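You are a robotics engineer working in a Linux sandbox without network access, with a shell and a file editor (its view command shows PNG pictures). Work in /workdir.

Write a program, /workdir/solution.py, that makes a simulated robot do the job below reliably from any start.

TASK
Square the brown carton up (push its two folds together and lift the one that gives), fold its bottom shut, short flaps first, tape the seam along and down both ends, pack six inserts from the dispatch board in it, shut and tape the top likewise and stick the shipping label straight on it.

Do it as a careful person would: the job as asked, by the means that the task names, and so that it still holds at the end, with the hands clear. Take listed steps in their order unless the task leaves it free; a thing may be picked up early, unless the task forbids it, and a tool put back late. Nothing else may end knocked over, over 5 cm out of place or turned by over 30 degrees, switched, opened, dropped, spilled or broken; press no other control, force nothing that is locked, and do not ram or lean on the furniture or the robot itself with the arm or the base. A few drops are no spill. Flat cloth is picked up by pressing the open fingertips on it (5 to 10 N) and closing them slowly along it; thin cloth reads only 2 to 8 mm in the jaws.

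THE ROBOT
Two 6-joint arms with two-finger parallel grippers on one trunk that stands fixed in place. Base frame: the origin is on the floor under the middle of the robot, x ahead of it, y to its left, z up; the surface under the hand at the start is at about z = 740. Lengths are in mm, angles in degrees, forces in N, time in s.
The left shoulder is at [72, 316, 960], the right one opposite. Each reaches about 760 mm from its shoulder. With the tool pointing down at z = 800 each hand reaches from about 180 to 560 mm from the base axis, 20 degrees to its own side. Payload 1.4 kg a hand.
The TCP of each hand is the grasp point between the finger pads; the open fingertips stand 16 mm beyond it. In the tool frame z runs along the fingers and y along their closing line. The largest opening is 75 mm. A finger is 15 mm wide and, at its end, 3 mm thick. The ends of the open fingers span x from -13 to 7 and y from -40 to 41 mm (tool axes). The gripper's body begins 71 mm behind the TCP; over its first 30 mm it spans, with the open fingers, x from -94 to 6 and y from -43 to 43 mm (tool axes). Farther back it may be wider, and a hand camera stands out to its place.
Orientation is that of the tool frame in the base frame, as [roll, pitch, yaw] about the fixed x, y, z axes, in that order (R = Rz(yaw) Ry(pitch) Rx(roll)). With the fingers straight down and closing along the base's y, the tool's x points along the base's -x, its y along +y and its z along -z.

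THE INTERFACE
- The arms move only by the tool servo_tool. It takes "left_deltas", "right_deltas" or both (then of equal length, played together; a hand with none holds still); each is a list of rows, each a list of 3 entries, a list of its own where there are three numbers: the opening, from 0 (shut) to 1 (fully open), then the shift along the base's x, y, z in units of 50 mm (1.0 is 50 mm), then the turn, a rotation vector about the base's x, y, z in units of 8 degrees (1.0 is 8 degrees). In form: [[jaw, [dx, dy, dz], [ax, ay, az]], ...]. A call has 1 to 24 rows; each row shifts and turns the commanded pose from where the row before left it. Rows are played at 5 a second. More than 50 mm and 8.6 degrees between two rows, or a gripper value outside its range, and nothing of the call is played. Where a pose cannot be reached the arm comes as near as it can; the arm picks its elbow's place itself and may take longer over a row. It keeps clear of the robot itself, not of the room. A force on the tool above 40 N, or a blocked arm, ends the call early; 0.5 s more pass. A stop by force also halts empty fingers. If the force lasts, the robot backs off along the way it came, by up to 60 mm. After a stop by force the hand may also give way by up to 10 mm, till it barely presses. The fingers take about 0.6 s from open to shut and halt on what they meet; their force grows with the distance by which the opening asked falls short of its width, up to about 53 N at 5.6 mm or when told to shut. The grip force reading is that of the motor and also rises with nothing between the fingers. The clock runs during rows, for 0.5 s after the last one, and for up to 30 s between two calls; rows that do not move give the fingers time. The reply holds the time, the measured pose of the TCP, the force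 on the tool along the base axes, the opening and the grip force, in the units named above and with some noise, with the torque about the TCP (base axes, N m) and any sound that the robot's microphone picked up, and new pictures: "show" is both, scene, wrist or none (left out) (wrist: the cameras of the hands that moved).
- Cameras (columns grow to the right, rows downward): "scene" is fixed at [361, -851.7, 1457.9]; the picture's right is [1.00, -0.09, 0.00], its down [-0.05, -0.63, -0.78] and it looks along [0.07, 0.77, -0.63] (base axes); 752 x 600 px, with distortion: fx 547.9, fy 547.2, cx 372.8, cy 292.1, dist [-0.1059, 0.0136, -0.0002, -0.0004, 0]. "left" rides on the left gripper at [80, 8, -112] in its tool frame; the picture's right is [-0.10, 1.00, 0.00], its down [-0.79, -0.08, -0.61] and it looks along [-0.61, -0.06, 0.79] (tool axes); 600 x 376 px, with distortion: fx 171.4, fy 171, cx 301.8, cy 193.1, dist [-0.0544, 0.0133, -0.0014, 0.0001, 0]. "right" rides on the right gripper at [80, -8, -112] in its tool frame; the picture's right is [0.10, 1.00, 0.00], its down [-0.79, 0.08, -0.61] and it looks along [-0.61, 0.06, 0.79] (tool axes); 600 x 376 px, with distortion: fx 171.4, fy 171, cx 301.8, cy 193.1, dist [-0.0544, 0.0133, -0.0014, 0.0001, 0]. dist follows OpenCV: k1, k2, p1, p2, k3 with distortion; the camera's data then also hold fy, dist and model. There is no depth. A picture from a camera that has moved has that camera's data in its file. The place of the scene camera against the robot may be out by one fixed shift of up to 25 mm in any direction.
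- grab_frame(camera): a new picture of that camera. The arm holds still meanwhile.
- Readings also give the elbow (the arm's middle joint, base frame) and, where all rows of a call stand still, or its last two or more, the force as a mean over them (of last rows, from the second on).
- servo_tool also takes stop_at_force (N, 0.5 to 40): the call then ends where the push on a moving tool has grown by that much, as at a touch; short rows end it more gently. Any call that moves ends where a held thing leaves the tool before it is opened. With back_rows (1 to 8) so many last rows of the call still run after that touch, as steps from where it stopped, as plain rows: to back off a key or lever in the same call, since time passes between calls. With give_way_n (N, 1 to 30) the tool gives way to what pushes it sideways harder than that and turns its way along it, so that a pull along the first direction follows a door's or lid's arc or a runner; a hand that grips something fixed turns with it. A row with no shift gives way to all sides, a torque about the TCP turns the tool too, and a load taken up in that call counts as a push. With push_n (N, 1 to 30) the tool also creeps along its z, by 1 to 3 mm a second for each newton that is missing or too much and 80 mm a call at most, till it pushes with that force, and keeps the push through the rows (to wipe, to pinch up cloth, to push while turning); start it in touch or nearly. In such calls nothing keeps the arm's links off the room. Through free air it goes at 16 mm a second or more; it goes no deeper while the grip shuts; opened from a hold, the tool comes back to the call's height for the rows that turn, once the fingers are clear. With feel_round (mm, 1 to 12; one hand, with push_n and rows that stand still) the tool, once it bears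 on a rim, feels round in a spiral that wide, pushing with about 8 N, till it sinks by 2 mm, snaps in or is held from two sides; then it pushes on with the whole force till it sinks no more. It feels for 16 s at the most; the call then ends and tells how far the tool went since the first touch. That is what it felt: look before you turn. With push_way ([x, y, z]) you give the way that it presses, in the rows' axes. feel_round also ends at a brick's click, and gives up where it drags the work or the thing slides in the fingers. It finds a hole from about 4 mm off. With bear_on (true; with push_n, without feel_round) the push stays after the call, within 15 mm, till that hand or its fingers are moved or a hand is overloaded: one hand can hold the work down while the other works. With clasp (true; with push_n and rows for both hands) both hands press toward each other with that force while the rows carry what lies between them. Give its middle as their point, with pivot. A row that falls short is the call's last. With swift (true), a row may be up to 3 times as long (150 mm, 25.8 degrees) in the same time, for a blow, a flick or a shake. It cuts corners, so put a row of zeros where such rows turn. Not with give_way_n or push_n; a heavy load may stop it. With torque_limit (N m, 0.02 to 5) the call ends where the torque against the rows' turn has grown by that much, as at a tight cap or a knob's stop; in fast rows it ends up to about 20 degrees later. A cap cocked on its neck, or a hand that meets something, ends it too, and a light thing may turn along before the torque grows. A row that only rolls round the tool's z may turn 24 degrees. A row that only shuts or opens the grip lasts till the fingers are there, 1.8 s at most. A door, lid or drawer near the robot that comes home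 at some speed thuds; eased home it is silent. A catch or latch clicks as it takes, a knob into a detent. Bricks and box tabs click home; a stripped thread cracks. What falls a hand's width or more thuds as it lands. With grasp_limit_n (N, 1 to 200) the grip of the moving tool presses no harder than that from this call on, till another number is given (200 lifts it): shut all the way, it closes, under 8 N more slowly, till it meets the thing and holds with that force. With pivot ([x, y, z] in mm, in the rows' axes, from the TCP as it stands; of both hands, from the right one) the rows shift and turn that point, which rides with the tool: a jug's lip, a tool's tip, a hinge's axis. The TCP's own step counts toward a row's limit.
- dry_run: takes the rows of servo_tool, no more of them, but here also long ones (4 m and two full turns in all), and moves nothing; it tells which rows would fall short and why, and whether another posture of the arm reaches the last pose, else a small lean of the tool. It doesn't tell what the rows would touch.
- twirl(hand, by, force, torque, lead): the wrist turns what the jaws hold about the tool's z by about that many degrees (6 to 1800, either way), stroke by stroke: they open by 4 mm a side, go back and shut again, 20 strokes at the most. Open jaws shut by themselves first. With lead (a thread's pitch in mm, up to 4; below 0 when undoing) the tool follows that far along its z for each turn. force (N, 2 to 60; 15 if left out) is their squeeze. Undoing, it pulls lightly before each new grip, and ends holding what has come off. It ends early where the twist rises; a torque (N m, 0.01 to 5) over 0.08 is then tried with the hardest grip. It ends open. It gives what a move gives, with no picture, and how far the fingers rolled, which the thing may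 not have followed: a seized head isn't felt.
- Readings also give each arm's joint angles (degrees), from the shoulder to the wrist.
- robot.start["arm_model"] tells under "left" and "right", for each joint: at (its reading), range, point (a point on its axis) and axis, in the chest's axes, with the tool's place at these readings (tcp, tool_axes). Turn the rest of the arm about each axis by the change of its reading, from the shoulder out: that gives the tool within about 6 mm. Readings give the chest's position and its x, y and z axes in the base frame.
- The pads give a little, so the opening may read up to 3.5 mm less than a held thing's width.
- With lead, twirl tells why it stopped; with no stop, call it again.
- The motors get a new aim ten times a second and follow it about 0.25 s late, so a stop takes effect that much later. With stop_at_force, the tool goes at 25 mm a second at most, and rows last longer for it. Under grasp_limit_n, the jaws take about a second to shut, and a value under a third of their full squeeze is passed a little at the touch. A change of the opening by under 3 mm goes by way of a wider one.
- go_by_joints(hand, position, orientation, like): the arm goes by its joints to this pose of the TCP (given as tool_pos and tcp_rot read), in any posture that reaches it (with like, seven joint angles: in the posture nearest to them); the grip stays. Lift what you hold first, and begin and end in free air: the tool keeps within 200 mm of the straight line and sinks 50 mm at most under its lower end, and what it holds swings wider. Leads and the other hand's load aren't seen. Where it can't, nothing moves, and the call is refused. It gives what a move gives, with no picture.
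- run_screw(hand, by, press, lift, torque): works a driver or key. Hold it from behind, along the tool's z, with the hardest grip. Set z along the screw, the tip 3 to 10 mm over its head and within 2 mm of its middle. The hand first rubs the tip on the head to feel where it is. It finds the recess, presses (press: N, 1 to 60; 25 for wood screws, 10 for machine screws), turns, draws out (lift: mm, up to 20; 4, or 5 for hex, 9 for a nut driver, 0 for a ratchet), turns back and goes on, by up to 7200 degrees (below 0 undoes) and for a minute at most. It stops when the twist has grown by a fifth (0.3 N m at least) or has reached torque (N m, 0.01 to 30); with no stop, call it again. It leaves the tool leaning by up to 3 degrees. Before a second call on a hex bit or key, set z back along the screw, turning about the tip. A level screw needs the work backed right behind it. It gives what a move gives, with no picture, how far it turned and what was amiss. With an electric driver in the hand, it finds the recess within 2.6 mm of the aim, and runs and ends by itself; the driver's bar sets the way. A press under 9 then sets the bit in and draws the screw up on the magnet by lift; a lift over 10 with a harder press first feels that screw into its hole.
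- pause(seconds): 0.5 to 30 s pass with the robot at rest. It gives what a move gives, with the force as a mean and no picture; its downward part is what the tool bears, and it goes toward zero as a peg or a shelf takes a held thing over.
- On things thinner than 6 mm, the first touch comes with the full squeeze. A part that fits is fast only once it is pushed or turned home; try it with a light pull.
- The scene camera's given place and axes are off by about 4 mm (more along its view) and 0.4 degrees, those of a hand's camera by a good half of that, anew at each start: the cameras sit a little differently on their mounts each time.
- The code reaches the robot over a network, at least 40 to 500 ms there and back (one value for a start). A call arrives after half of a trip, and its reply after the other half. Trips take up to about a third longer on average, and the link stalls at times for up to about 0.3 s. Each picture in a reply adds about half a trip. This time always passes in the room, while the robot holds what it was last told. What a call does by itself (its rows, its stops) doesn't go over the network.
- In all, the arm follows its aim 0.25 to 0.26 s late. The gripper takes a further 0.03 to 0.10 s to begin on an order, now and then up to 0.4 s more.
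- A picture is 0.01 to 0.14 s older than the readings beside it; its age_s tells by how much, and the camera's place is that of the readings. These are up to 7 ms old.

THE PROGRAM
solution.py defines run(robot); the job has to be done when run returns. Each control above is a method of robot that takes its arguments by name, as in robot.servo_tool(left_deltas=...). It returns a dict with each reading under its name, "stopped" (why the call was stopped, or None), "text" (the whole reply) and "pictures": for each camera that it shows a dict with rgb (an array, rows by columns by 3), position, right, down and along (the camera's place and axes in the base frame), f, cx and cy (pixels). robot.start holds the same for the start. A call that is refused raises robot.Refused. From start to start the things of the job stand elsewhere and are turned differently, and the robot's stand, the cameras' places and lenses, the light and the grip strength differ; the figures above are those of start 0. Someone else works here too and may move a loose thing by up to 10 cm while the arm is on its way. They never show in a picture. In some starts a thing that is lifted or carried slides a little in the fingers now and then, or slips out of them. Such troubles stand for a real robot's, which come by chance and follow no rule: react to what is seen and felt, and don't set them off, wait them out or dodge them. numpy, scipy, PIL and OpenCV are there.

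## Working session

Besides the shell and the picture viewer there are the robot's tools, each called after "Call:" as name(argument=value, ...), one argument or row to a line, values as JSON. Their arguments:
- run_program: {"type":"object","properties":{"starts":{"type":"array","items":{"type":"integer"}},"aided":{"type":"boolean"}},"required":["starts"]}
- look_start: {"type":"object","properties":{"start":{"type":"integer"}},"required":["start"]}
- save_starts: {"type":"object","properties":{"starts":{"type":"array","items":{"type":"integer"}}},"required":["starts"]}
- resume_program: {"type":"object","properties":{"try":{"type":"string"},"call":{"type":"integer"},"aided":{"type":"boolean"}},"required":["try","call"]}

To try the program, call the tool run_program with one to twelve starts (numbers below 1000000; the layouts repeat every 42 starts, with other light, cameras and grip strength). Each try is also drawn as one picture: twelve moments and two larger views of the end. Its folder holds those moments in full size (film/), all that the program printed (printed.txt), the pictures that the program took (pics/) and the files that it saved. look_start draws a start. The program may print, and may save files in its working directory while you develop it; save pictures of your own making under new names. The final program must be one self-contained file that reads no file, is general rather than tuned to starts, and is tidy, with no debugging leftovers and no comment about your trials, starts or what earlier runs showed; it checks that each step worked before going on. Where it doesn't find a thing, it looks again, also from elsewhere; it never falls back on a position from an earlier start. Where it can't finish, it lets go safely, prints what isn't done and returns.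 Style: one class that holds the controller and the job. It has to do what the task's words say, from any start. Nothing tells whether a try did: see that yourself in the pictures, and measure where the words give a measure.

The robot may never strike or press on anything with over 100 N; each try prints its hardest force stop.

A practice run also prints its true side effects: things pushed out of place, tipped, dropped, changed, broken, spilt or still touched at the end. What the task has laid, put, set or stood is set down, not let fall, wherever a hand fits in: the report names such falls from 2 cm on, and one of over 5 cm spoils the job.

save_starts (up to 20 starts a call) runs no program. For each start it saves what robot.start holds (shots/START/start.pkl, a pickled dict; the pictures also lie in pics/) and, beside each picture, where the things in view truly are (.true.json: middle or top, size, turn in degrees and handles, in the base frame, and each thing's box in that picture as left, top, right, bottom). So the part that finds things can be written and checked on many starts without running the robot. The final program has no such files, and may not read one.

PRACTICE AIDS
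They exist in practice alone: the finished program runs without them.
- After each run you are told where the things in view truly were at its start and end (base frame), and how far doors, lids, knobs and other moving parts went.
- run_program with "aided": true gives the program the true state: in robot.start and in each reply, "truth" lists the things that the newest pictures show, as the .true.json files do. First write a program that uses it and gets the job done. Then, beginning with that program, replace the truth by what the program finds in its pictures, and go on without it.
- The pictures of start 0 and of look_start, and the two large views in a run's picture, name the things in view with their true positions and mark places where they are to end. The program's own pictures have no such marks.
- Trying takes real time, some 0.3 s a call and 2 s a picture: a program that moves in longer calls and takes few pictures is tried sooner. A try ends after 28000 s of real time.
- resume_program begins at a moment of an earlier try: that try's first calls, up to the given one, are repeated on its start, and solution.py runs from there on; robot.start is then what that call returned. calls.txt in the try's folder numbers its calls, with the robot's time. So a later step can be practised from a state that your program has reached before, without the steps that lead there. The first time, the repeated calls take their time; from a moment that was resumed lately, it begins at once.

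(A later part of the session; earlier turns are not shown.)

Call:
run_program(
  starts=[42,43,45,46,47,48,49,50],
  aided=true,
)

```text
start 42: the program ran to its end; ended at 829 s after 406 calls; force stops 0; side effects: none; picture: runs/060_start42/film.png
truly, at the start (base frame, mm): brown carton middle [429.0, 29.0, 742.0], turned -92.0 degrees; insert middle [388.0, 241.0, 765.0], turned 134.0 degrees; brown carton inside top [384.0, 30.0, 828.0], turned -92.0 degrees; insert middle [330.0, 299.0, 765.0], turned 136.0 degrees; insert middle [474.0, 443.0, 765.0], turned 133.0 degrees; insert middle [460.0, 313.0, 765.0], turned 135.0 degrees; insert middle [402.0, 371.0, 765.0], turned 137.0 degrees; insert middle [532.0, 385.0, 765.0], turned 136.0 degrees; shipping label middle [484.0, -489.0, 823.0], turned -86.0 degrees; brown carton front bottom flap middle [335.0, 32.0, 742.0], turned to 0.0 degrees (shut 90.0, open 0.0); brown carton left bottom flap middle [340.0, 67.0, 749.0], turned to 0.0 degrees (shut 90.0, open 0.0); brown carton back bottom flap middle [330.0, -138.0, 752.0], turned to 0.0 degrees (shut 90.0, open 0.0); brown carton left wall middle [430.0, 64.0, 749.0], turned to 2.0 degrees (shut 90.0, open 0.0); brown carton right bottom flap middle [333.0, -173.0, 745.0], turned to -0.0 degrees (shut 90.0, open 0.0); brown carton back wall middle [424.0, -141.0, 752.0], turned to 178.0 degrees (shut 90.0, open 0.0); brown carton right wall middle [423.0, -176.0, 745.0], turned to 2.0 degrees (shut 90.0, open 0.0)
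truly, at the end (base frame, mm): brown carton middle [389.0, -64.0, 794.0], turned -180.0 degrees; insert middle [473.0, 444.0, 765.0], turned 133.0 degrees; insert middle [460.0, 313.0, 765.0], turned 135.0 degrees; insert middle [402.0, 371.0, 765.0], turned 137.0 degrees; shipping label middle [484.0, -489.0, 823.0], turned -86.0 degrees; dispatch board middle [434.0, 345.0, 744.0], turned 135.0 degrees; brown carton front top flap middle [389.0, -63.0, 887.0], turned to 0.7 degrees (shut 90.0, open 0.0); brown carton right top flap middle [264.0, 22.0, 883.0], turned to 0.1 degrees (shut 90.0, open 0.0); brown carton right wall middle [263.0, 22.0, 793.0], turned to 87.7 degrees (shut 90.0, open 0.0); brown carton left top flap middle [507.0, 25.0, 883.0], turned to 0.5 degrees (shut 90.0, open 0.0); brown carton back top flap middle [381.0, 110.0, 886.0], turned to 1.0 degrees (shut 90.0, open 0.0); brown carton right bottom flap middle [307.0, 24.0, 746.0], turned to 89.9 degrees (shut 90.0, open 0.0); brown carton back wall middle [381.0, 110.0, 792.0], turned to 92.3 degrees (shut 90.0, open 0.0); blue tape gun middle [334.0, -421.0, 777.0], turned -87.0 degrees; taping board middle [434.0, -423.0, 744.0], turned -86.0 degrees; label feeder middle [510.0, -487.0, 785.0], turned -86.0 degrees
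truly, parts that move: brown carton front bottom flap turns from 90 (shut) to 0 (open) degrees: 0 at the start, -2.5 to 90.3 on the way, 89.6 at the end; brown carton left bottom flap turns from 90 (shut) to 0 (open) degrees: 0 at the start, 0 to 160.8 on the way, 89.8 at the end; brown carton back bottom flap turns from 90 (shut) to 0 (open) degrees: 0 at the start, -2.2 to 90.3 on the way, 90.1 at the end; brown carton left wall turns from 90 (shut) to 0 (open) degrees: 2 at the start, 2 to 135 on the way, 87.7 at the end; brown carton right bottom flap turns from 90 (shut) to 0 (open) degrees: -0 at the start, -0 to 162.7 on the way, 89.9 at the end; brown carton back wall turns from 90 (shut) to 0 (open) degrees: 178 at the start, 45 to 178 on the way, 92.3 at the end; brown carton right wall turns from 90 (shut) to 0 (open) degrees: 2 at the start, 2 to 135 on the way, 87.7 at the end; brown carton left top flap turns from 90 (shut) to 0 (open) degrees: 0 at the start, 0 to 0.6 on the way, 0.5 at the end

start 43: the program ran to its end; ended at 1784 s after 937 calls; force stops 1, the hardest at 40 N; side effects: pk tools was pushed out of place; picture: runs/060_start43/film.png
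truly, at the start (base frame, mm): insert middle [629.0, 220.0, 765.0], turned -101.0 degrees; brown carton inside top [466.0, 28.0, 828.0], turned -92.0 degrees; insert middle [445.0, 341.0, 765.0], turned -101.0 degrees; insert middle [645.0, 300.0, 765.0], turned -103.0 degrees; insert middle [529.0, 240.0, 765.0], turned -100.0 degrees; insert middle [429.0, 261.0, 765.0], turned -104.0 degrees; insert middle [545.0, 321.0, 765.0], turned -102.0 degrees; shipping label middle [532.0, -476.0, 823.0], turned -87.0 degrees; brown carton back bottom flap middle [410.0, -139.0, 752.0], turned to 0.0 degrees (shut 90.0, open 0.0); brown carton front bottom flap middle [417.0, 30.0, 742.0], turned to 0.0 degrees (shut 90.0, open 0.0); brown carton left bottom flap middle [422.0, 65.0, 749.0], turned to 0.0 degrees (shut 90.0, open 0.0); dispatch board middle [533.0, 281.0, 744.0], turned -102.0 degrees; brown carton back wall middle [504.0, -143.0, 752.0], turned to 178.0 degrees (shut 90.0, open 0.0); brown carton left wall middle [512.0, 62.0, 749.0], turned to 2.0 degrees (shut 90.0, open 0.0); brown carton back top flap middle [598.0, -147.0, 752.0], turned to 0.0 degrees (shut 90.0, open 0.0); brown carton front top flap middle [604.0, 23.0, 742.0], turned to 0.0 degrees (shut 90.0, open 0.0)
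truly, at the end (base frame, mm): brown carton middle [528.0, 20.0, 792.0], turned -46.0 degrees; shipping label middle [431.0, -63.0, 845.0], turned 47.0 degrees; taping board middle [493.0, -461.0, 744.0], turned -82.0 degrees; blue tape gun middle [481.0, -340.0, 777.0], turned 5.0 degrees; label feeder middle [573.0, -519.0, 785.0], turned -82.0 degrees; dispatch board middle [533.0, 281.0, 744.0], turned -102.0 degrees; brown carton back wall middle [408.0, -106.0, 792.0], turned to 92.3 degrees (shut 90.0, open 0.0)
truly, parts that move: brown carton back bottom flap turns from 90 (shut) to 0 (open) degrees: 0 at the start, 0 to 90.3 on the way, 90 at the end; brown carton front bottom flap turns from 90 (shut) to 0 (open) degrees: 0 at the start, 0 to 90.3 on the way, 90 at the end; brown carton left bottom flap turns from 90 (shut) to 0 (open) degrees: 0 at the start, -0.1 to 161.6 on the way, 89.7 at the end; brown carton back wall turns from 90 (shut) to 0 (open) degrees: 178 at the start, 45 to 178 on the way, 92.3 at the end; brown carton left wall turns from 90 (shut) to 0 (open) degrees: 2 at the start, 2 to 135 on the way, 87.7 at the end; brown carton back top flap turns from 90 (shut) to 0 (open) degrees: 0 at the start, -4.7 to 90.3 on the way, 89.9 at the end; brown carton front top flap turns from 90 (shut) to 0 (open) degrees: 0 at the start, -2.3 to 90.3 on the way, 90.1 at the end; brown carton left top flap turns from 90 (shut) to 0 (open) degrees: 0 at the start, 0 to 131.4 on the way, 89.8 at the end

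start 45: the program ran to its end; ended at 1103 s after 602 calls; force stops 0; side effects: none; picture: runs/060_start45/film.png
truly, at the start (base frame, mm): brown carton middle [410.0, 71.0, 742.0], turned -92.0 degrees; insert middle [483.0, 479.0, 765.0], turned 120.0 degrees; brown carton inside top [365.0, 73.0, 828.0], turned -92.0 degrees; insert middle [354.0, 301.0, 765.0], turned 121.0 degrees; insert middle [526.0, 410.0, 765.0], turned 123.0 degrees; insert middle [440.0, 356.0, 765.0], turned 122.0 degrees; insert middle [310.0, 370.0, 765.0], turned 123.0 degrees; insert middle [396.0, 425.0, 765.0], turned 124.0 degrees; shipping label middle [470.0, -433.0, 823.0], turned -91.0 degrees; dispatch board middle [422.0, 392.0, 744.0], turned 122.0 degrees; brown carton front bottom flap middle [316.0, 75.0, 742.0], turned to 0.0 degrees (shut 90.0, open 0.0); brown carton back bottom flap middle [309.0, -95.0, 752.0], turned to 0.0 degrees (shut 90.0, open 0.0); brown carton left bottom flap middle [321.0, 110.0, 749.0], turned to 0.0 degrees (shut 90.0, open 0.0); brown carton right bottom flap middle [311.0, -130.0, 745.0], turned to -0.0 degrees (shut 90.0, open 0.0); brown carton back wall middle [403.0, -99.0, 752.0], turned to 178.0 degrees (shut 90.0, open 0.0); brown carton left wall middle [411.0, 106.0, 749.0], turned to 2.0 degrees (shut 90.0, open 0.0)
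truly, at the end (base frame, mm): brown carton middle [483.0, -13.0, 792.0], turned -91.0 degrees; insert middle [361.0, 49.0, 764.0], turned -180.0 degrees; insert middle [428.0, 69.0, 764.0], turned 179.0 degrees; insert middle [414.0, 403.0, 765.0], turned 128.0 degrees; insert middle [471.0, 307.0, 763.0], turned 116.0 degrees; insert middle [310.0, 370.0, 765.0], turned 123.0 degrees; shipping label middle [470.0, -433.0, 823.0], turned -91.0 degrees; label feeder middle [496.0, -433.0, 785.0], turned -91.0 degrees; taping board middle [427.0, -362.0, 744.0], turned -91.0 degrees; dispatch board middle [422.0, 392.0, 744.0], turned 122.0 degrees; blue tape gun middle [428.0, -296.0, 777.0], turned 0.0 degrees; brown carton right top flap middle [395.0, -136.0, 882.0], turned to 0.7 degrees (shut 90.0, open 0.0); brown carton right wall middle [394.0, -137.0, 792.0], turned to 87.7 degrees (shut 90.0, open 0.0); brown carton left top flap middle [397.0, 106.0, 882.0], turned to 1.1 degrees (shut 90.0, open 0.0); brown carton left wall middle [397.0, 107.0, 792.0], turned to 87.7 degrees (shut 90.0, open 0.0)
truly, parts that move: brown carton front bottom flap turns from 90 (shut) to 0 (open) degrees: 0 at the start, 0 to 90.2 on the way, 89.9 at the end; brown carton back bottom flap turns from 90 (shut) to 0 (open) degrees: 0 at the start, 0 to 90.3 on the way, 90 at the end; brown carton left bottom flap turns from 90 (shut) to 0 (open) degrees: 0 at the start, 0 to 163.6 on the way, 89.7 at the end; brown carton right bottom flap turns from 90 (shut) to 0 (open) degrees: -0 at the start, -0 to 159.5 on the way, 89.7 at the end; brown carton back wall turns from 90 (shut) to 0 (open) degrees: 178 at the start, 45 to 178 on the way, 92.3 at the end; brown carton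 left wall turns from 90 (shut) to 0 (open) degrees: 2 at the start, 2 to 135 on the way, 87.7 at the end; brown carton right wall turns from 90 (shut) to 0 (open) degrees: 2 at the start, 2 to 135 on the way, 87.7 at the end; brown carton left top flap turns from 90 (shut) to 0 (open) degrees: 0 at the start, 0 to 2.3 on the way, 1.1 at the end

start 46: the program ran to its end; ended at 364 s after 180 calls; force stops 2, the hardest at 40 N; side effects: none; picture: runs/060_start46/film.png
truly, at the start (base frame, mm): brown carton middle [520.0, 72.0, 742.0], turned -93.0 degrees; insert middle [514.0, 499.0, 765.0], turned -137.0 degrees; brown carton inside top [476.0, 75.0, 828.0], turned -93.0 degrees; insert middle [582.0, 423.0, 765.0], turned -138.0 degrees; insert middle [589.0, 292.0, 765.0], turned -137.0 degrees; insert middle [521.0, 368.0, 765.0], turned -136.0 degrees; insert middle [650.0, 347.0, 765.0], turned -139.0 degrees; insert middle [453.0, 444.0, 765.0], turned -140.0 degrees; shipping label middle [599.0, -429.0, 823.0], turned -88.0 degrees; brown carton back bottom flap middle [418.0, -93.0, 752.0], turned to 0.0 degrees (shut 90.0, open 0.0); brown carton front bottom flap middle [426.0, 77.0, 742.0], turned to 0.0 degrees (shut 90.0, open 0.0); brown carton left bottom flap middle [432.0, 112.0, 749.0], turned to 0.0 degrees (shut 90.0, open 0.0); brown carton right bottom flap middle [420.0, -128.0, 745.0], turned to -0.0 degrees (shut 90.0, open 0.0); brown carton back wall middle [512.0, -97.0, 752.0], turned to 178.0 degrees (shut 90.0, open 0.0); brown carton left wall middle [522.0, 107.0, 749.0], turned to 2.0 degrees (shut 90.0, open 0.0); brown carton back top flap middle [605.0, -102.0, 752.0], turned to 0.0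 degrees (shut 90.0, open 0.0)
truly, at the end (base frame, mm): brown carton middle [466.0, 84.0, 742.0], turned -89.0 degrees; insert middle [514.0, 499.0, 765.0], turned -137.0 degrees; brown carton inside top [422.0, 82.0, 828.0], turned -89.0 degrees; insert middle [582.0, 423.0, 765.0], turned -138.0 degrees; insert middle [589.0, 292.0, 765.0], turned -137.0 degrees; insert middle [521.0, 368.0, 765.0], turned -136.0 degrees; insert middle [650.0, 347.0, 765.0], turned -139.0 degrees; insert middle [453.0, 444.0, 765.0], turned -140.0 degrees; shipping label middle [599.0, -429.0, 823.0], turned -88.0 degrees; taping board middle [551.0, -361.0, 744.0], turned -88.0 degrees; dispatch board middle [549.0, 398.0, 744.0], turned -138.0 degrees; label feeder middle [625.0, -428.0, 785.0], turned -88.0 degrees; blue tape gun middle [552.0, -292.0, 777.0], turned 4.0 degrees
truly, parts that move: brown carton back bottom flap turns from 90 (shut) to 0 (open) degrees: 0 at the start, 0 to 0.1 on the way, 0.1 at the end; brown carton front bottom flap turns from 90 (shut) to 0 (open) degrees: 0 at the start, 0 to 0.1 on the way, 0 at the end; brown carton left bottom flap turns from 90 (shut) to 0 (open) degrees: 0 at the start, 0 to 0 on the way, 0 at the end; brown carton right bottom flap turns from 90 (shut) to 0 (open) degrees: -0 at the start, -0 to -0 on the way, -0 at the end; brown carton back wall turns from 90 (shut) to 0 (open) degrees: 178 at the start, 174.6 to 178 on the way, 178 at the end; brown carton left wall turns from 90 (shut) to 0 (open) degrees: 2 at the start, 2 to 5.4 on the way, 2 at the end; brown carton back top flap turns from 90 (shut) to 0 (open) degrees: 0 at the start, 0 to 0 on the way, 0 at the end; brown carton left top flap turns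 from 90 (shut) to 0 (open) degrees: 0 at the start, 0 to 0 on the way, 0 at the end

start 47: the program ran to its end; ended at 368 s after 131 calls; force stops 1, the hardest at 40 N; side effects: none; picture: runs/060_start47/film.png
truly, at the start (base frame, mm): brown carton middle [487.0, 123.0, 742.0], turned -85.0 degrees; insert middle [503.0, 356.0, 765.0], turned 31.0 degrees; brown carton inside top [442.0, 119.0, 828.0], turned -85.0 degrees; insert middle [575.0, 397.0, 765.0], turned 28.0 degrees; insert middle [452.0, 444.0, 765.0], turned 30.0 degrees; insert middle [401.0, 532.0, 765.0], turned 29.0 degrees; insert middle [473.0, 573.0, 765.0], turned 31.0 degrees; insert middle [524.0, 485.0, 765.0], turned 32.0 degrees; shipping label middle [497.0, -390.0, 823.0], turned -80.0 degrees; brown carton back bottom flap middle [407.0, -54.0, 752.0], turned to 0.0 degrees (shut 90.0, open 0.0); brown carton front bottom flap middle [393.0, 115.0, 742.0], turned to 0.0 degrees (shut 90.0, open 0.0); brown carton left bottom flap middle [394.0, 150.0, 749.0], turned to 0.0 degrees (shut 90.0, open 0.0); brown carton back wall middle [501.0, -46.0, 752.0], turned to 178.0 degrees (shut 90.0, open 0.0); brown carton left wall middle [484.0, 158.0, 749.0], turned to 2.0 degrees (shut 90.0, open 0.0); blue tape gun middle [432.0, -260.0, 777.0], turned 12.0 degrees; brown carton back top flap middle [594.0, -39.0, 752.0], turned to 0.0 degrees (shut 90.0, open 0.0)
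truly, at the end (base frame, mm): insert middle [503.0, 356.0, 765.0], turned 31.0 degrees; brown carton inside top [344.0, 128.0, 828.0], turned -81.0 degrees; insert middle [575.0, 397.0, 765.0], turned 28.0 degrees; insert middle [452.0, 444.0, 765.0], turned 30.0 degrees; insert middle [401.0, 532.0, 765.0], turned 29.0 degrees; insert middle [473.0, 573.0, 765.0], turned 31.0 degrees; insert middle [524.0, 485.0, 765.0], turned 32.0 degrees; shipping label middle [497.0, -390.0, 823.0], turned -80.0 degrees; dispatch board middle [490.0, 461.0, 744.0], turned 30.0 degrees; label feeder middle [523.0, -385.0, 785.0], turned -80.0 degrees; taping board middle [441.0, -329.0, 744.0], turned -80.0 degrees; blue tape gun middle [432.0, -260.0, 777.0], turned 12.0 degrees; brown carton left wall middle [380.0, 184.0, 792.0], turned to 33.1 degrees (shut 90.0, open 0.0); brown carton left bottom flap middle [292.0, 170.0, 792.0], turned to 0.0 degrees (shut 90.0, open 0.0); brown carton left top flap middle [469.0, 198.0, 792.0], turned to 0.0 degrees (shut 90.0, open 0.0); brown carton front bottom flap middle [295.0, 120.0, 742.0], turned to 1.0 degrees (shut 90.0, open 0.0)
truly, parts that move: brown carton back bottom flap turns from 90 (shut) to 0 (open) degrees: 0 at the start, 0 to 0.1 on the way, 0.1 at the end; brown carton front bottom flap turns from 90 (shut) to 0 (open) degrees: 0 at the start, 0 to 1 on the way, 1 at the end; brown carton left bottom flap turns from 90 (shut) to 0 (open) degrees: 0 at the start, 0 to 0 on the way, 0 at the end; brown carton back wall turns from 90 (shut) to 0 (open) degrees: 178 at the start, 84.9 to 178 on the way, 146.9 at the end; brown carton left wall turns from 90 (shut) to 0 (open) degrees: 2 at the start, 2 to 95.1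 on the way, 33.1 at the end; brown carton back top flap turns from 90 (shut) to 0 (open) degrees: 0 at the start, 0 to 0.1 on the way, 0.1 at the end; brown carton left top flap turns from 90 (shut) to 0 (open) degrees: 0 at the start, 0 to 0 on the way, 0 at the end; brown carton front top flap turns from 90 (shut) to 0 (open) degrees: 0 at the start, 0 to 0.8 on the way, 0.8 at the end

start 48: the program ran to its end; ended at 1924 s after 963 calls; force stops 0; side effects: none; picture: runs/060_start48/film.png
truly, at the start (base frame, mm): insert middle [524.0, 230.0, 765.0], turned 83.0 degrees; brown carton inside top [489.0, 3.0, 828.0], turned -122.0 degrees; insert middle [635.0, 300.0, 765.0], turned 81.0 degrees; insert middle [534.0, 311.0, 765.0], turned 85.0 degrees; insert middle [423.0, 241.0, 765.0], turned 82.0 degrees; insert middle [626.0, 218.0, 765.0], turned 84.0 degrees; insert middle [432.0, 323.0, 765.0], turned 84.0 degrees; shipping label middle [579.0, -540.0, 823.0], turned -85.0 degrees; brown carton back bottom flap middle [358.0, -116.0, 752.0], turned to 0.0 degrees (shut 90.0, open 0.0); brown carton right bottom flap middle [343.0, -148.0, 745.0], turned to -0.0 degrees (shut 90.0, open 0.0); brown carton back wall middle [438.0, -165.0, 752.0], turned to 178.0 degrees (shut 90.0, open 0.0); brown carton front bottom flap middle [447.0, 28.0, 742.0], turned to 0.0 degrees (shut 90.0, open 0.0); brown carton right wall middle [420.0, -195.0, 745.0], turned to 2.0 degrees (shut 90.0, open 0.0); brown carton left bottom flap middle [469.0, 56.0, 749.0], turned to 0.0 degrees (shut 90.0, open 0.0); brown carton left wall middle [546.0, 9.0, 749.0], turned to 2.0 degrees (shut 90.0, open 0.0); brown carton back top flap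 middle [518.0, -215.0, 752.0], turned to 0.0 degrees (shut 90.0, open 0.0)
truly, at the end (base frame, mm): brown carton middle [531.0, 29.0, 792.0], turned -44.0 degrees; shipping label middle [448.0, -59.0, 845.0], turned 47.0 degrees; blue tape gun middle [520.0, -409.0, 777.0], turned 7.0 degrees; taping board middle [530.0, -476.0, 744.0], turned -84.0 degrees; label feeder middle [607.0, -539.0, 785.0], turned -84.0 degrees; dispatch board middle [533.0, 270.0, 744.0], turned 83.0 degrees; brown carton back wall middle [416.0, -101.0, 792.0], turned to 92.2 degrees (shut 90.0, open 0.0)
truly, parts that move: brown carton back bottom flap turns from 90 (shut) to 0 (open) degrees: 0 at the start, 0 to 90.3 on the way, 90 at the end; brown carton right bottom flap turns from 90 (shut) to 0 (open) degrees: -0 at the start, -0 to 160.4 on the way, 89.7 at the end; brown carton back wall turns from 90 (shut) to 0 (open) degrees: 178 at the start, 45 to 178 on the way, 92.2 at the end; brown carton front bottom flap turns from 90 (shut) to 0 (open) degrees: 0 at the start, 0 to 90.3 on the way, 90 at the end; brown carton right wall turns from 90 (shut) to 0 (open) degrees: 2 at the start, 2 to 135 on the way, 87.8 at the end; brown carton left bottom flap turns from 90 (shut) to 0 (open) degrees: 0 at the start, 0 to 161.8 on the way, 89.7 at the end; brown carton left wall turns from 90 (shut) to 0 (open) degrees: 2 at the start, 2 to 135 on the way, 87.8 at the end; brown carton back top flap turns from 90 (shut) to 0 (open) degrees: 0 at the start, -2.9 to 90.3 on the way, 89.6 at the end

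start 49: the program ran to its end; ended at 920 s after 435 calls; force stops 0; side effects: none; picture: runs/060_start49/film.png
truly, at the start (base frame, mm): brown carton middle [395.0, 50.0, 742.0], turned -86.0 degrees; insert middle [501.0, 255.0, 765.0], turned 172.0 degrees; brown carton inside top [351.0, 47.0, 828.0], turned -86.0 degrees; insert middle [513.0, 356.0, 765.0], turned 173.0 degrees; insert middle [432.0, 366.0, 765.0], turned 175.0 degrees; insert middle [444.0, 467.0, 765.0], turned 171.0 degrees; insert middle [419.0, 265.0, 765.0], turned 174.0 degrees; insert middle [525.0, 457.0, 765.0], turned 174.0 degrees; shipping label middle [471.0, -482.0, 823.0], turned -96.0 degrees; brown carton front bottom flap middle [302.0, 43.0, 742.0], turned to 0.0 degrees (shut 90.0, open 0.0); brown carton left bottom flap middle [303.0, 79.0, 749.0], turned to 0.0 degrees (shut 90.0, open 0.0); brown carton back bottom flap middle [313.0, -126.0, 752.0], turned to 0.0 degrees (shut 90.0, open 0.0); brown carton left wall middle [393.0, 85.0, 749.0], turned to 2.0 degrees (shut 90.0, open 0.0); dispatch board middle [473.0, 365.0, 744.0], turned 173.0 degrees; brown carton right bottom flap middle [319.0, -161.0, 745.0], turned to -0.0 degrees (shut 90.0, open 0.0); brown carton back wall middle [407.0, -120.0, 752.0], turned to 178.0 degrees (shut 90.0, open 0.0)
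truly, at the end (base frame, mm): brown carton middle [335.0, -109.0, 863.0], turned 90.0 degrees; insert middle [501.0, 255.0, 765.0], turned 172.0 degrees; insert middle [513.0, 356.0, 765.0], turned 173.0 degrees; insert middle [432.0, 366.0, 765.0], turned 175.0 degrees; insert middle [444.0, 467.0, 765.0], turned 171.0 degrees; insert middle [419.0, 265.0, 765.0], turned 174.0 degrees; insert middle [525.0, 457.0, 765.0], turned 174.0 degrees; shipping label middle [471.0, -482.0, 823.0], turned -96.0 degrees; label feeder middle [497.0, -484.0, 785.0], turned -96.0 degrees; taping board middle [434.0, -407.0, 744.0], turned -96.0 degrees; dispatch board middle [473.0, 365.0, 744.0], turned 173.0 degrees; blue tape gun middle [440.0, -343.0, 777.0], turned -4.0 degrees; brown carton front top flap middle [241.0, -107.0, 863.0], turned to 1.4 degrees (shut 90.0, open 0.0); brown carton back wall middle [336.0, 65.0, 864.0], turned to 92.3 degrees (shut 90.0, open 0.0); brown carton back top flap middle [242.0, 64.0, 864.0], turned to 2.1 degrees (shut 90.0, open 0.0)
truly, parts that move: brown carton front bottom flap turns from 90 (shut) to 0 (open) degrees: 0 at the start, -1.1 to 90.3 on the way, 89.8 at the end; brown carton left bottom flap turns from 90 (shut) to 0 (open) degrees: 0 at the start, 0 to 162.9 on the way, 89.9 at the end; brown carton back bottom flap turns from 90 (shut) to 0 (open) degrees: 0 at the start, 0 to 90.3 on the way, 90.2 at the end; brown carton left wall turns from 90 (shut) to 0 (open) degrees: 2 at the start, 2 to 135 on the way, 87.7 at the end; brown carton right bottom flap turns from 90 (shut) to 0 (open) degrees: -0 at the start, -0 to 163.3 on the way, 89.9 at the end; brown carton back wall turns from 90 (shut) to 0 (open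) degrees: 178 at the start, 45 to 178 on the way, 92.3 at the end; brown carton right wall turns from 90 (shut) to 0 (open) degrees: 2 at the start, 2 to 135 on the way, 87.7 at the end; brown carton left top flap turns from 90 (shut) to 0 (open) degrees: 0 at the start, -0.1 to 0 on the way, -0 at the end

start 50: the program ran to its end; ended at 1066 s after 461 calls; force stops 0; side effects: none; picture: runs/060_start50/film.png
truly, at the start (base frame, mm): brown carton middle [508.0, 55.0, 742.0], turned -115.0 degrees; insert middle [559.0, 299.0, 765.0], turned -105.0 degrees; brown carton inside top [468.0, 74.0, 828.0], turned -115.0 degrees; insert middle [484.0, 406.0, 765.0], turned -106.0 degrees; insert middle [363.0, 356.0, 765.0], turned -108.0 degrees; insert middle [461.0, 327.0, 765.0], turned -104.0 degrees; insert middle [386.0, 435.0, 765.0], turned -105.0 degrees; insert middle [582.0, 378.0, 765.0], turned -107.0 degrees; shipping label middle [588.0, -490.0, 823.0], turned -75.0 degrees; brown carton back bottom flap middle [350.0, -58.0, 752.0], turned to 0.0 degrees (shut 90.0, open 0.0); brown carton right bottom flap middle [338.0, -92.0, 745.0], turned to -0.0 degrees (shut 90.0, open 0.0); brown carton back wall middle [435.0, -99.0, 752.0], turned to 178.0 degrees (shut 90.0, open 0.0); brown carton front bottom flap middle [423.0, 95.0, 742.0], turned to 0.0 degrees (shut 90.0, open 0.0); brown carton left bottom flap middle [442.0, 125.0, 749.0], turned to 0.0 degrees (shut 90.0, open 0.0); brown carton back top flap middle [519.0, -139.0, 752.0], turned to 0.0 degrees (shut 90.0, open 0.0); brown carton left wall middle [523.0, 86.0, 749.0], turned to 2.0 degrees (shut 90.0, open 0.0)
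truly, at the end (base frame, mm): brown carton middle [543.0, -104.0, 794.0], turned 179.0 degrees; insert middle [559.0, 299.0, 765.0], turned -105.0 degrees; insert middle [484.0, 406.0, 765.0], turned -106.0 degrees; insert middle [461.0, 327.0, 765.0], turned -104.0 degrees; insert middle [582.0, 378.0, 765.0], turned -107.0 degrees; shipping label middle [622.0, -472.0, 823.0], turned -76.0 degrees; dispatch board middle [469.0, 368.0, 744.0], turned -106.0 degrees; blue tape gun middle [512.0, -366.0, 777.0], turned 15.0 degrees; taping board middle [560.0, -416.0, 744.0], turned -76.0 degrees; label feeder middle [647.0, -466.0, 785.0], turned -76.0 degrees; brown carton front top flap middle [543.0, -102.0, 888.0], turned to 0.9 degrees (shut 90.0, open 0.0)
truly, parts that move: brown carton back bottom flap turns from 90 (shut) to 0 (open) degrees: 0 at the start, -1.6 to 90.3 on the way, 90.2 at the end; brown carton right bottom flap turns from 90 (shut) to 0 (open) degrees: -0 at the start, -0 to 162.8 on the way, 89.9 at the end; brown carton back wall turns from 90 (shut) to 0 (open) degrees: 178 at the start, 45 to 178 on the way, 92.2 at the end; brown carton front bottom flap turns from 90 (shut) to 0 (open) degrees: 0 at the start, -1.9 to 90.3 on the way, 89.3 at the end; brown carton left bottom flap turns from 90 (shut) to 0 (open) degrees: 0 at the start, 0 to 159.3 on the way, 89.9 at the end; brown carton back top flap turns from 90 (shut) to 0 (open) degrees: 0 at the start, -0.2 to 0.1 on the way, 0.1 at the end; brown carton left wall turns from 90 (shut) to 0 (open) degrees: 2 at the start, 2 to 135 on the way, 87.8 at the end; brown carton front top flap turns from 90 (shut) to 0 (open) degrees: 0 at the start, -0.7 to 3.5 on the way, 0.9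 at the end
```

```bash
cd /workdir; bash dev/sm 060; ls runs | tail -12; wc -l dev/src/*.py
```

```text
# 060_start42: 6 done; t=0 124 301 332 473 663 733 827  real 1487
 found label [ 478.7 -503.9 -87.8] 0.68
 rips [2. 8. 2.]
 [393] ! ['stopped in row 6 (left hand): the held thing left the tool; the commanded pose is now the measured one']
FAIL pack the inserts pack:1626>pack_one:1598>move:1883>move:446>follow:422 the arm was stopped: stopped in row 6 (left hand): the held thing left the tool; the commanded pose is now the mea
FAIL pack the inserts pack:1626>pack_one:1595>pick:1812>pick:1323>look:1881 'NoneType' object is not subscriptable
TypeError: 'NoneType' object is not subscriptable
# 060_start43: 12 done; t=0 118 378 411 559 740 819 1116 1312 1476 1514 1765  real 3441
 found label [ 539.1 -467.1 -86. ] 0.56
 [112] ! ['stops so far: 1, the hardest at 40 N', 'stopped in row 6 (left hand): the force on the tool passed its limit at 40 N (the readings are from after the stop); the commanded pose is 
FAIL square the carton up square_up:1119>lift_fold:1070>move:1883>move:446>follow:422 the arm was stopped: stopped in row 6 (left hand): the force on the tool passed its limit at 40 N (the r
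 [114] ! ['stops so far: 1, the hardest at 40 N']
 [115] ! ['stops so far: 1, the hardest at 40 N']
 [116] ! ['stops so far: 1, the hardest at 40 N']
 [117] ! ['stops so far: 1, the hardest at 40 N']
 [118] ! ['stops so far: 1, the hardest at 40 N']
 [120] ! ['stops so far: 1, the hardest at 40 N']
 [122] ! ['stops so far: 1, the hardest at 40 N']
 [123] ! ['stops so far: 1, the hardest at 40 N']
 [124] ! ['stops so far: 1, the hardest at 40 N']
# 060_start45: 6 done; t=0 113 306 340 537 708 769 1065  real 1927
 found label [ 476.3 -436.5 -91.8] 0.68
 [243] ! ['stops so far: 1', 'stopped in row 1 (right hand): the arm was blocked (hand on something outside); the commanded pose is now the measured one']
FAIL fold its bottom shut fold_shut:1312>fold_long_flap:1239>track:467>move:1883>move:446 the arm was stopped: stopped in row 1 (right hand): the arm was blocked (hand on something outside);
 [245] ! ['stops so far: 1']
 [246] ! ['stops so far: 1']
 [247] ! ['stops so far: 1']
 [248] ! ['stops so far: 1']
 [249] ! ['stops so far: 1']
 [251] ! ['stops so far: 1']
 [253] ! ['stops so far: 1']
 [254] ! ['stops so far: 1']
 [255] ! ['stops so far: 1']
# 060_start46: 1 done; t=0 116 360  real 580
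 found label [ 588.6 -429.6 -88.4] 0.61
 [101] ! ['stops so far: 1, the hardest at 40 N', 'stopped in row 8 (left hand): the force on the tool passed its limit at 40 N (the readings are from after the stop); the commanded pose is 
FAIL square the carton up square_up:1119>lift_fold:1058>move:1883>move:446>follow:422 the arm was stopped: stopped in row 8 (left hand): the force on the tool passed its limit at 40 N (the r
 [103] ! ['stops so far: 1, the hardest at 40 N']
 [104] ! ['stops so far: 1, the hardest at 40 N']
 [105] ! ['stops so far: 1, the hardest at 40 N']
 [106] ! ['stops so far: 1, the hardest at 40 N']
 [107] ! ['stops so far: 1, the hardest at 40 N']
 [109] ! ['stops so far: 1, the hardest at 40 N']
 [111] ! ['stops so far: 1, the hardest at 40 N']
 [112] ! ['stops so far: 1, the hardest at 40 N']
 [113] ! ['stops so far: 1, the hardest at 40 N']
# 060_start47: 1 done; t=0 135 364  real 631
 found label [ 493.5 -389.5 -79.6] 0.67
 [88] ! ['stops so far: 1, the hardest at 40 N', 'stopped in row 4 (left hand): the force on the tool passed its limit at 40 N (the readings are from after the stop); the commanded pose is n
FAIL square the carton up square_up:1119>lift_fold:1070>move:1883>move:446>follow:422 the arm was stopped: stopped in row 4 (left hand): the force on the tool passed its limit at 40 N (the r
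 [90] ! ['stops so far: 1, the hardest at 40 N']
 [91] ! ['stops so far: 1, the hardest at 40 N']
 [92] ! ['stops so far: 1, the hardest at 40 N']
 [93] ! ['stops so far: 1, the hardest at 40 N']
 [94] ! ['stops so far: 1, the hardest at 40 N']
 [96] ! ['stops so far: 1, the hardest at 40 N']
 [98] ! ['stops so far: 1, the hardest at 40 N']
 [100] ! ['stops so far: 1, the hardest at 40 N']
 [102] ! ['stops so far: 1, the hardest at 40 N']
# 060_start48: 12 done; t=0 126 317 353 508 755 838 1169 1404 1584 1623 1904  real 3796
 found label [ 580. -536.4 -83.9] 0.54
 rips [2. 8. 2.]
 rips [2. 9. 1.]
 rips [2. 9. 3.]
 [825] ! ['stops so far: 1', 'stopped in row 1 (right hand): the arm was blocked (hand on something outside); the commanded pose is now the measured one']
FAIL stick the label on stick_label:1669>bring:1288>slide:988>track:467>move:1883 the arm was stopped: stopped in row 1 (right hand): the arm was blocked (hand on something outside); the com
 [827] ! ['stops so far: 1']
 [828] ! ['stops so far: 1']
 [829] ! ['stops so far: 1']
 [830] ! ['stops so far: 1']
 [831] ! ['stops so far: 1']
 [833] ! ['stops so far: 1']
# 060_start49: 5 done; t=0 127 279 312 570 767 874  real 1551
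 found label [ 497.7 -471.7 -94.5] 0.67
 rips [2. 9. 2.]
 [384] ! ["left hand out of reach, approached as far as the arm can: row 16 (row 16: the arm would meet the robot's body; short by 5.0 mm and 3.0 degrees)"]
FAIL turn it over turn_over:1566>tumble:1156>approach:576>travel:568>follow:422 the arm fell short of its way
 [395] ! ["left hand out of reach, approached as far as the arm can: row 8 (row 8: the arm would meet the robot's body; short by 4.0 mm and 1.0 degrees)"]
FAIL turn it over turn_over:1566>tumble:1156>approach:576>travel:568>follow:422 the arm fell short of its way
 [406] ! ["left hand out of reach, approached as far as the arm can: row 9 (row 9: the arm would meet the robot's body; short by 4.0 mm and 0.0 degrees)"]
FAIL turn it over turn_over:1566>tumble:1156>approach:576>travel:568>follow:422 the arm fell short of its way
Not done: turn it over, pack the inserts, fold its top shut, tape the top, put the tape gun back, stick the label on, confirm the label
# 060_start50: 5 done; t=0 136 296 329 497 823 1018  real 1984
 found label [ 576.7 -493.6 -75.2] 0.64
 rips [2. 7. 2.]
 rips [2. 8. 2.]
 [389] ! ['heard: thud']
FAIL turn it over turn_over:1565>look_at_carton:953>look:1877>look:948 the carton is not to be seen
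Not done: turn it over, pack the inserts, fold its top shut, tape the top, put the tape gun back, stick the label on, confirm the label
056_start21
057_start21
058_start21
059_start21
060_start42
060_start43
060_start45
060_start46
060_start47
060_start48
060_start49
060_start50
   52 dev/src/00_head.py
  166 dev/src/10_geo.py
   89 dev/src/15_shapes.py
  300 dev/src/20_arm.py
  182 dev/src/30_cam.py
  158 dev/src/40_fit.py
  175 dev/src/50_square.py
  191 dev/src/55_fold.py
   97 dev/src/58_pick.py
  139 dev/src/60_tape.py
   77 dev/src/70_pack.py
   94 dev/src/80_label.py
   57 dev/src/90_run.py
    4 dev/src/99_end.py
 1781 total
```

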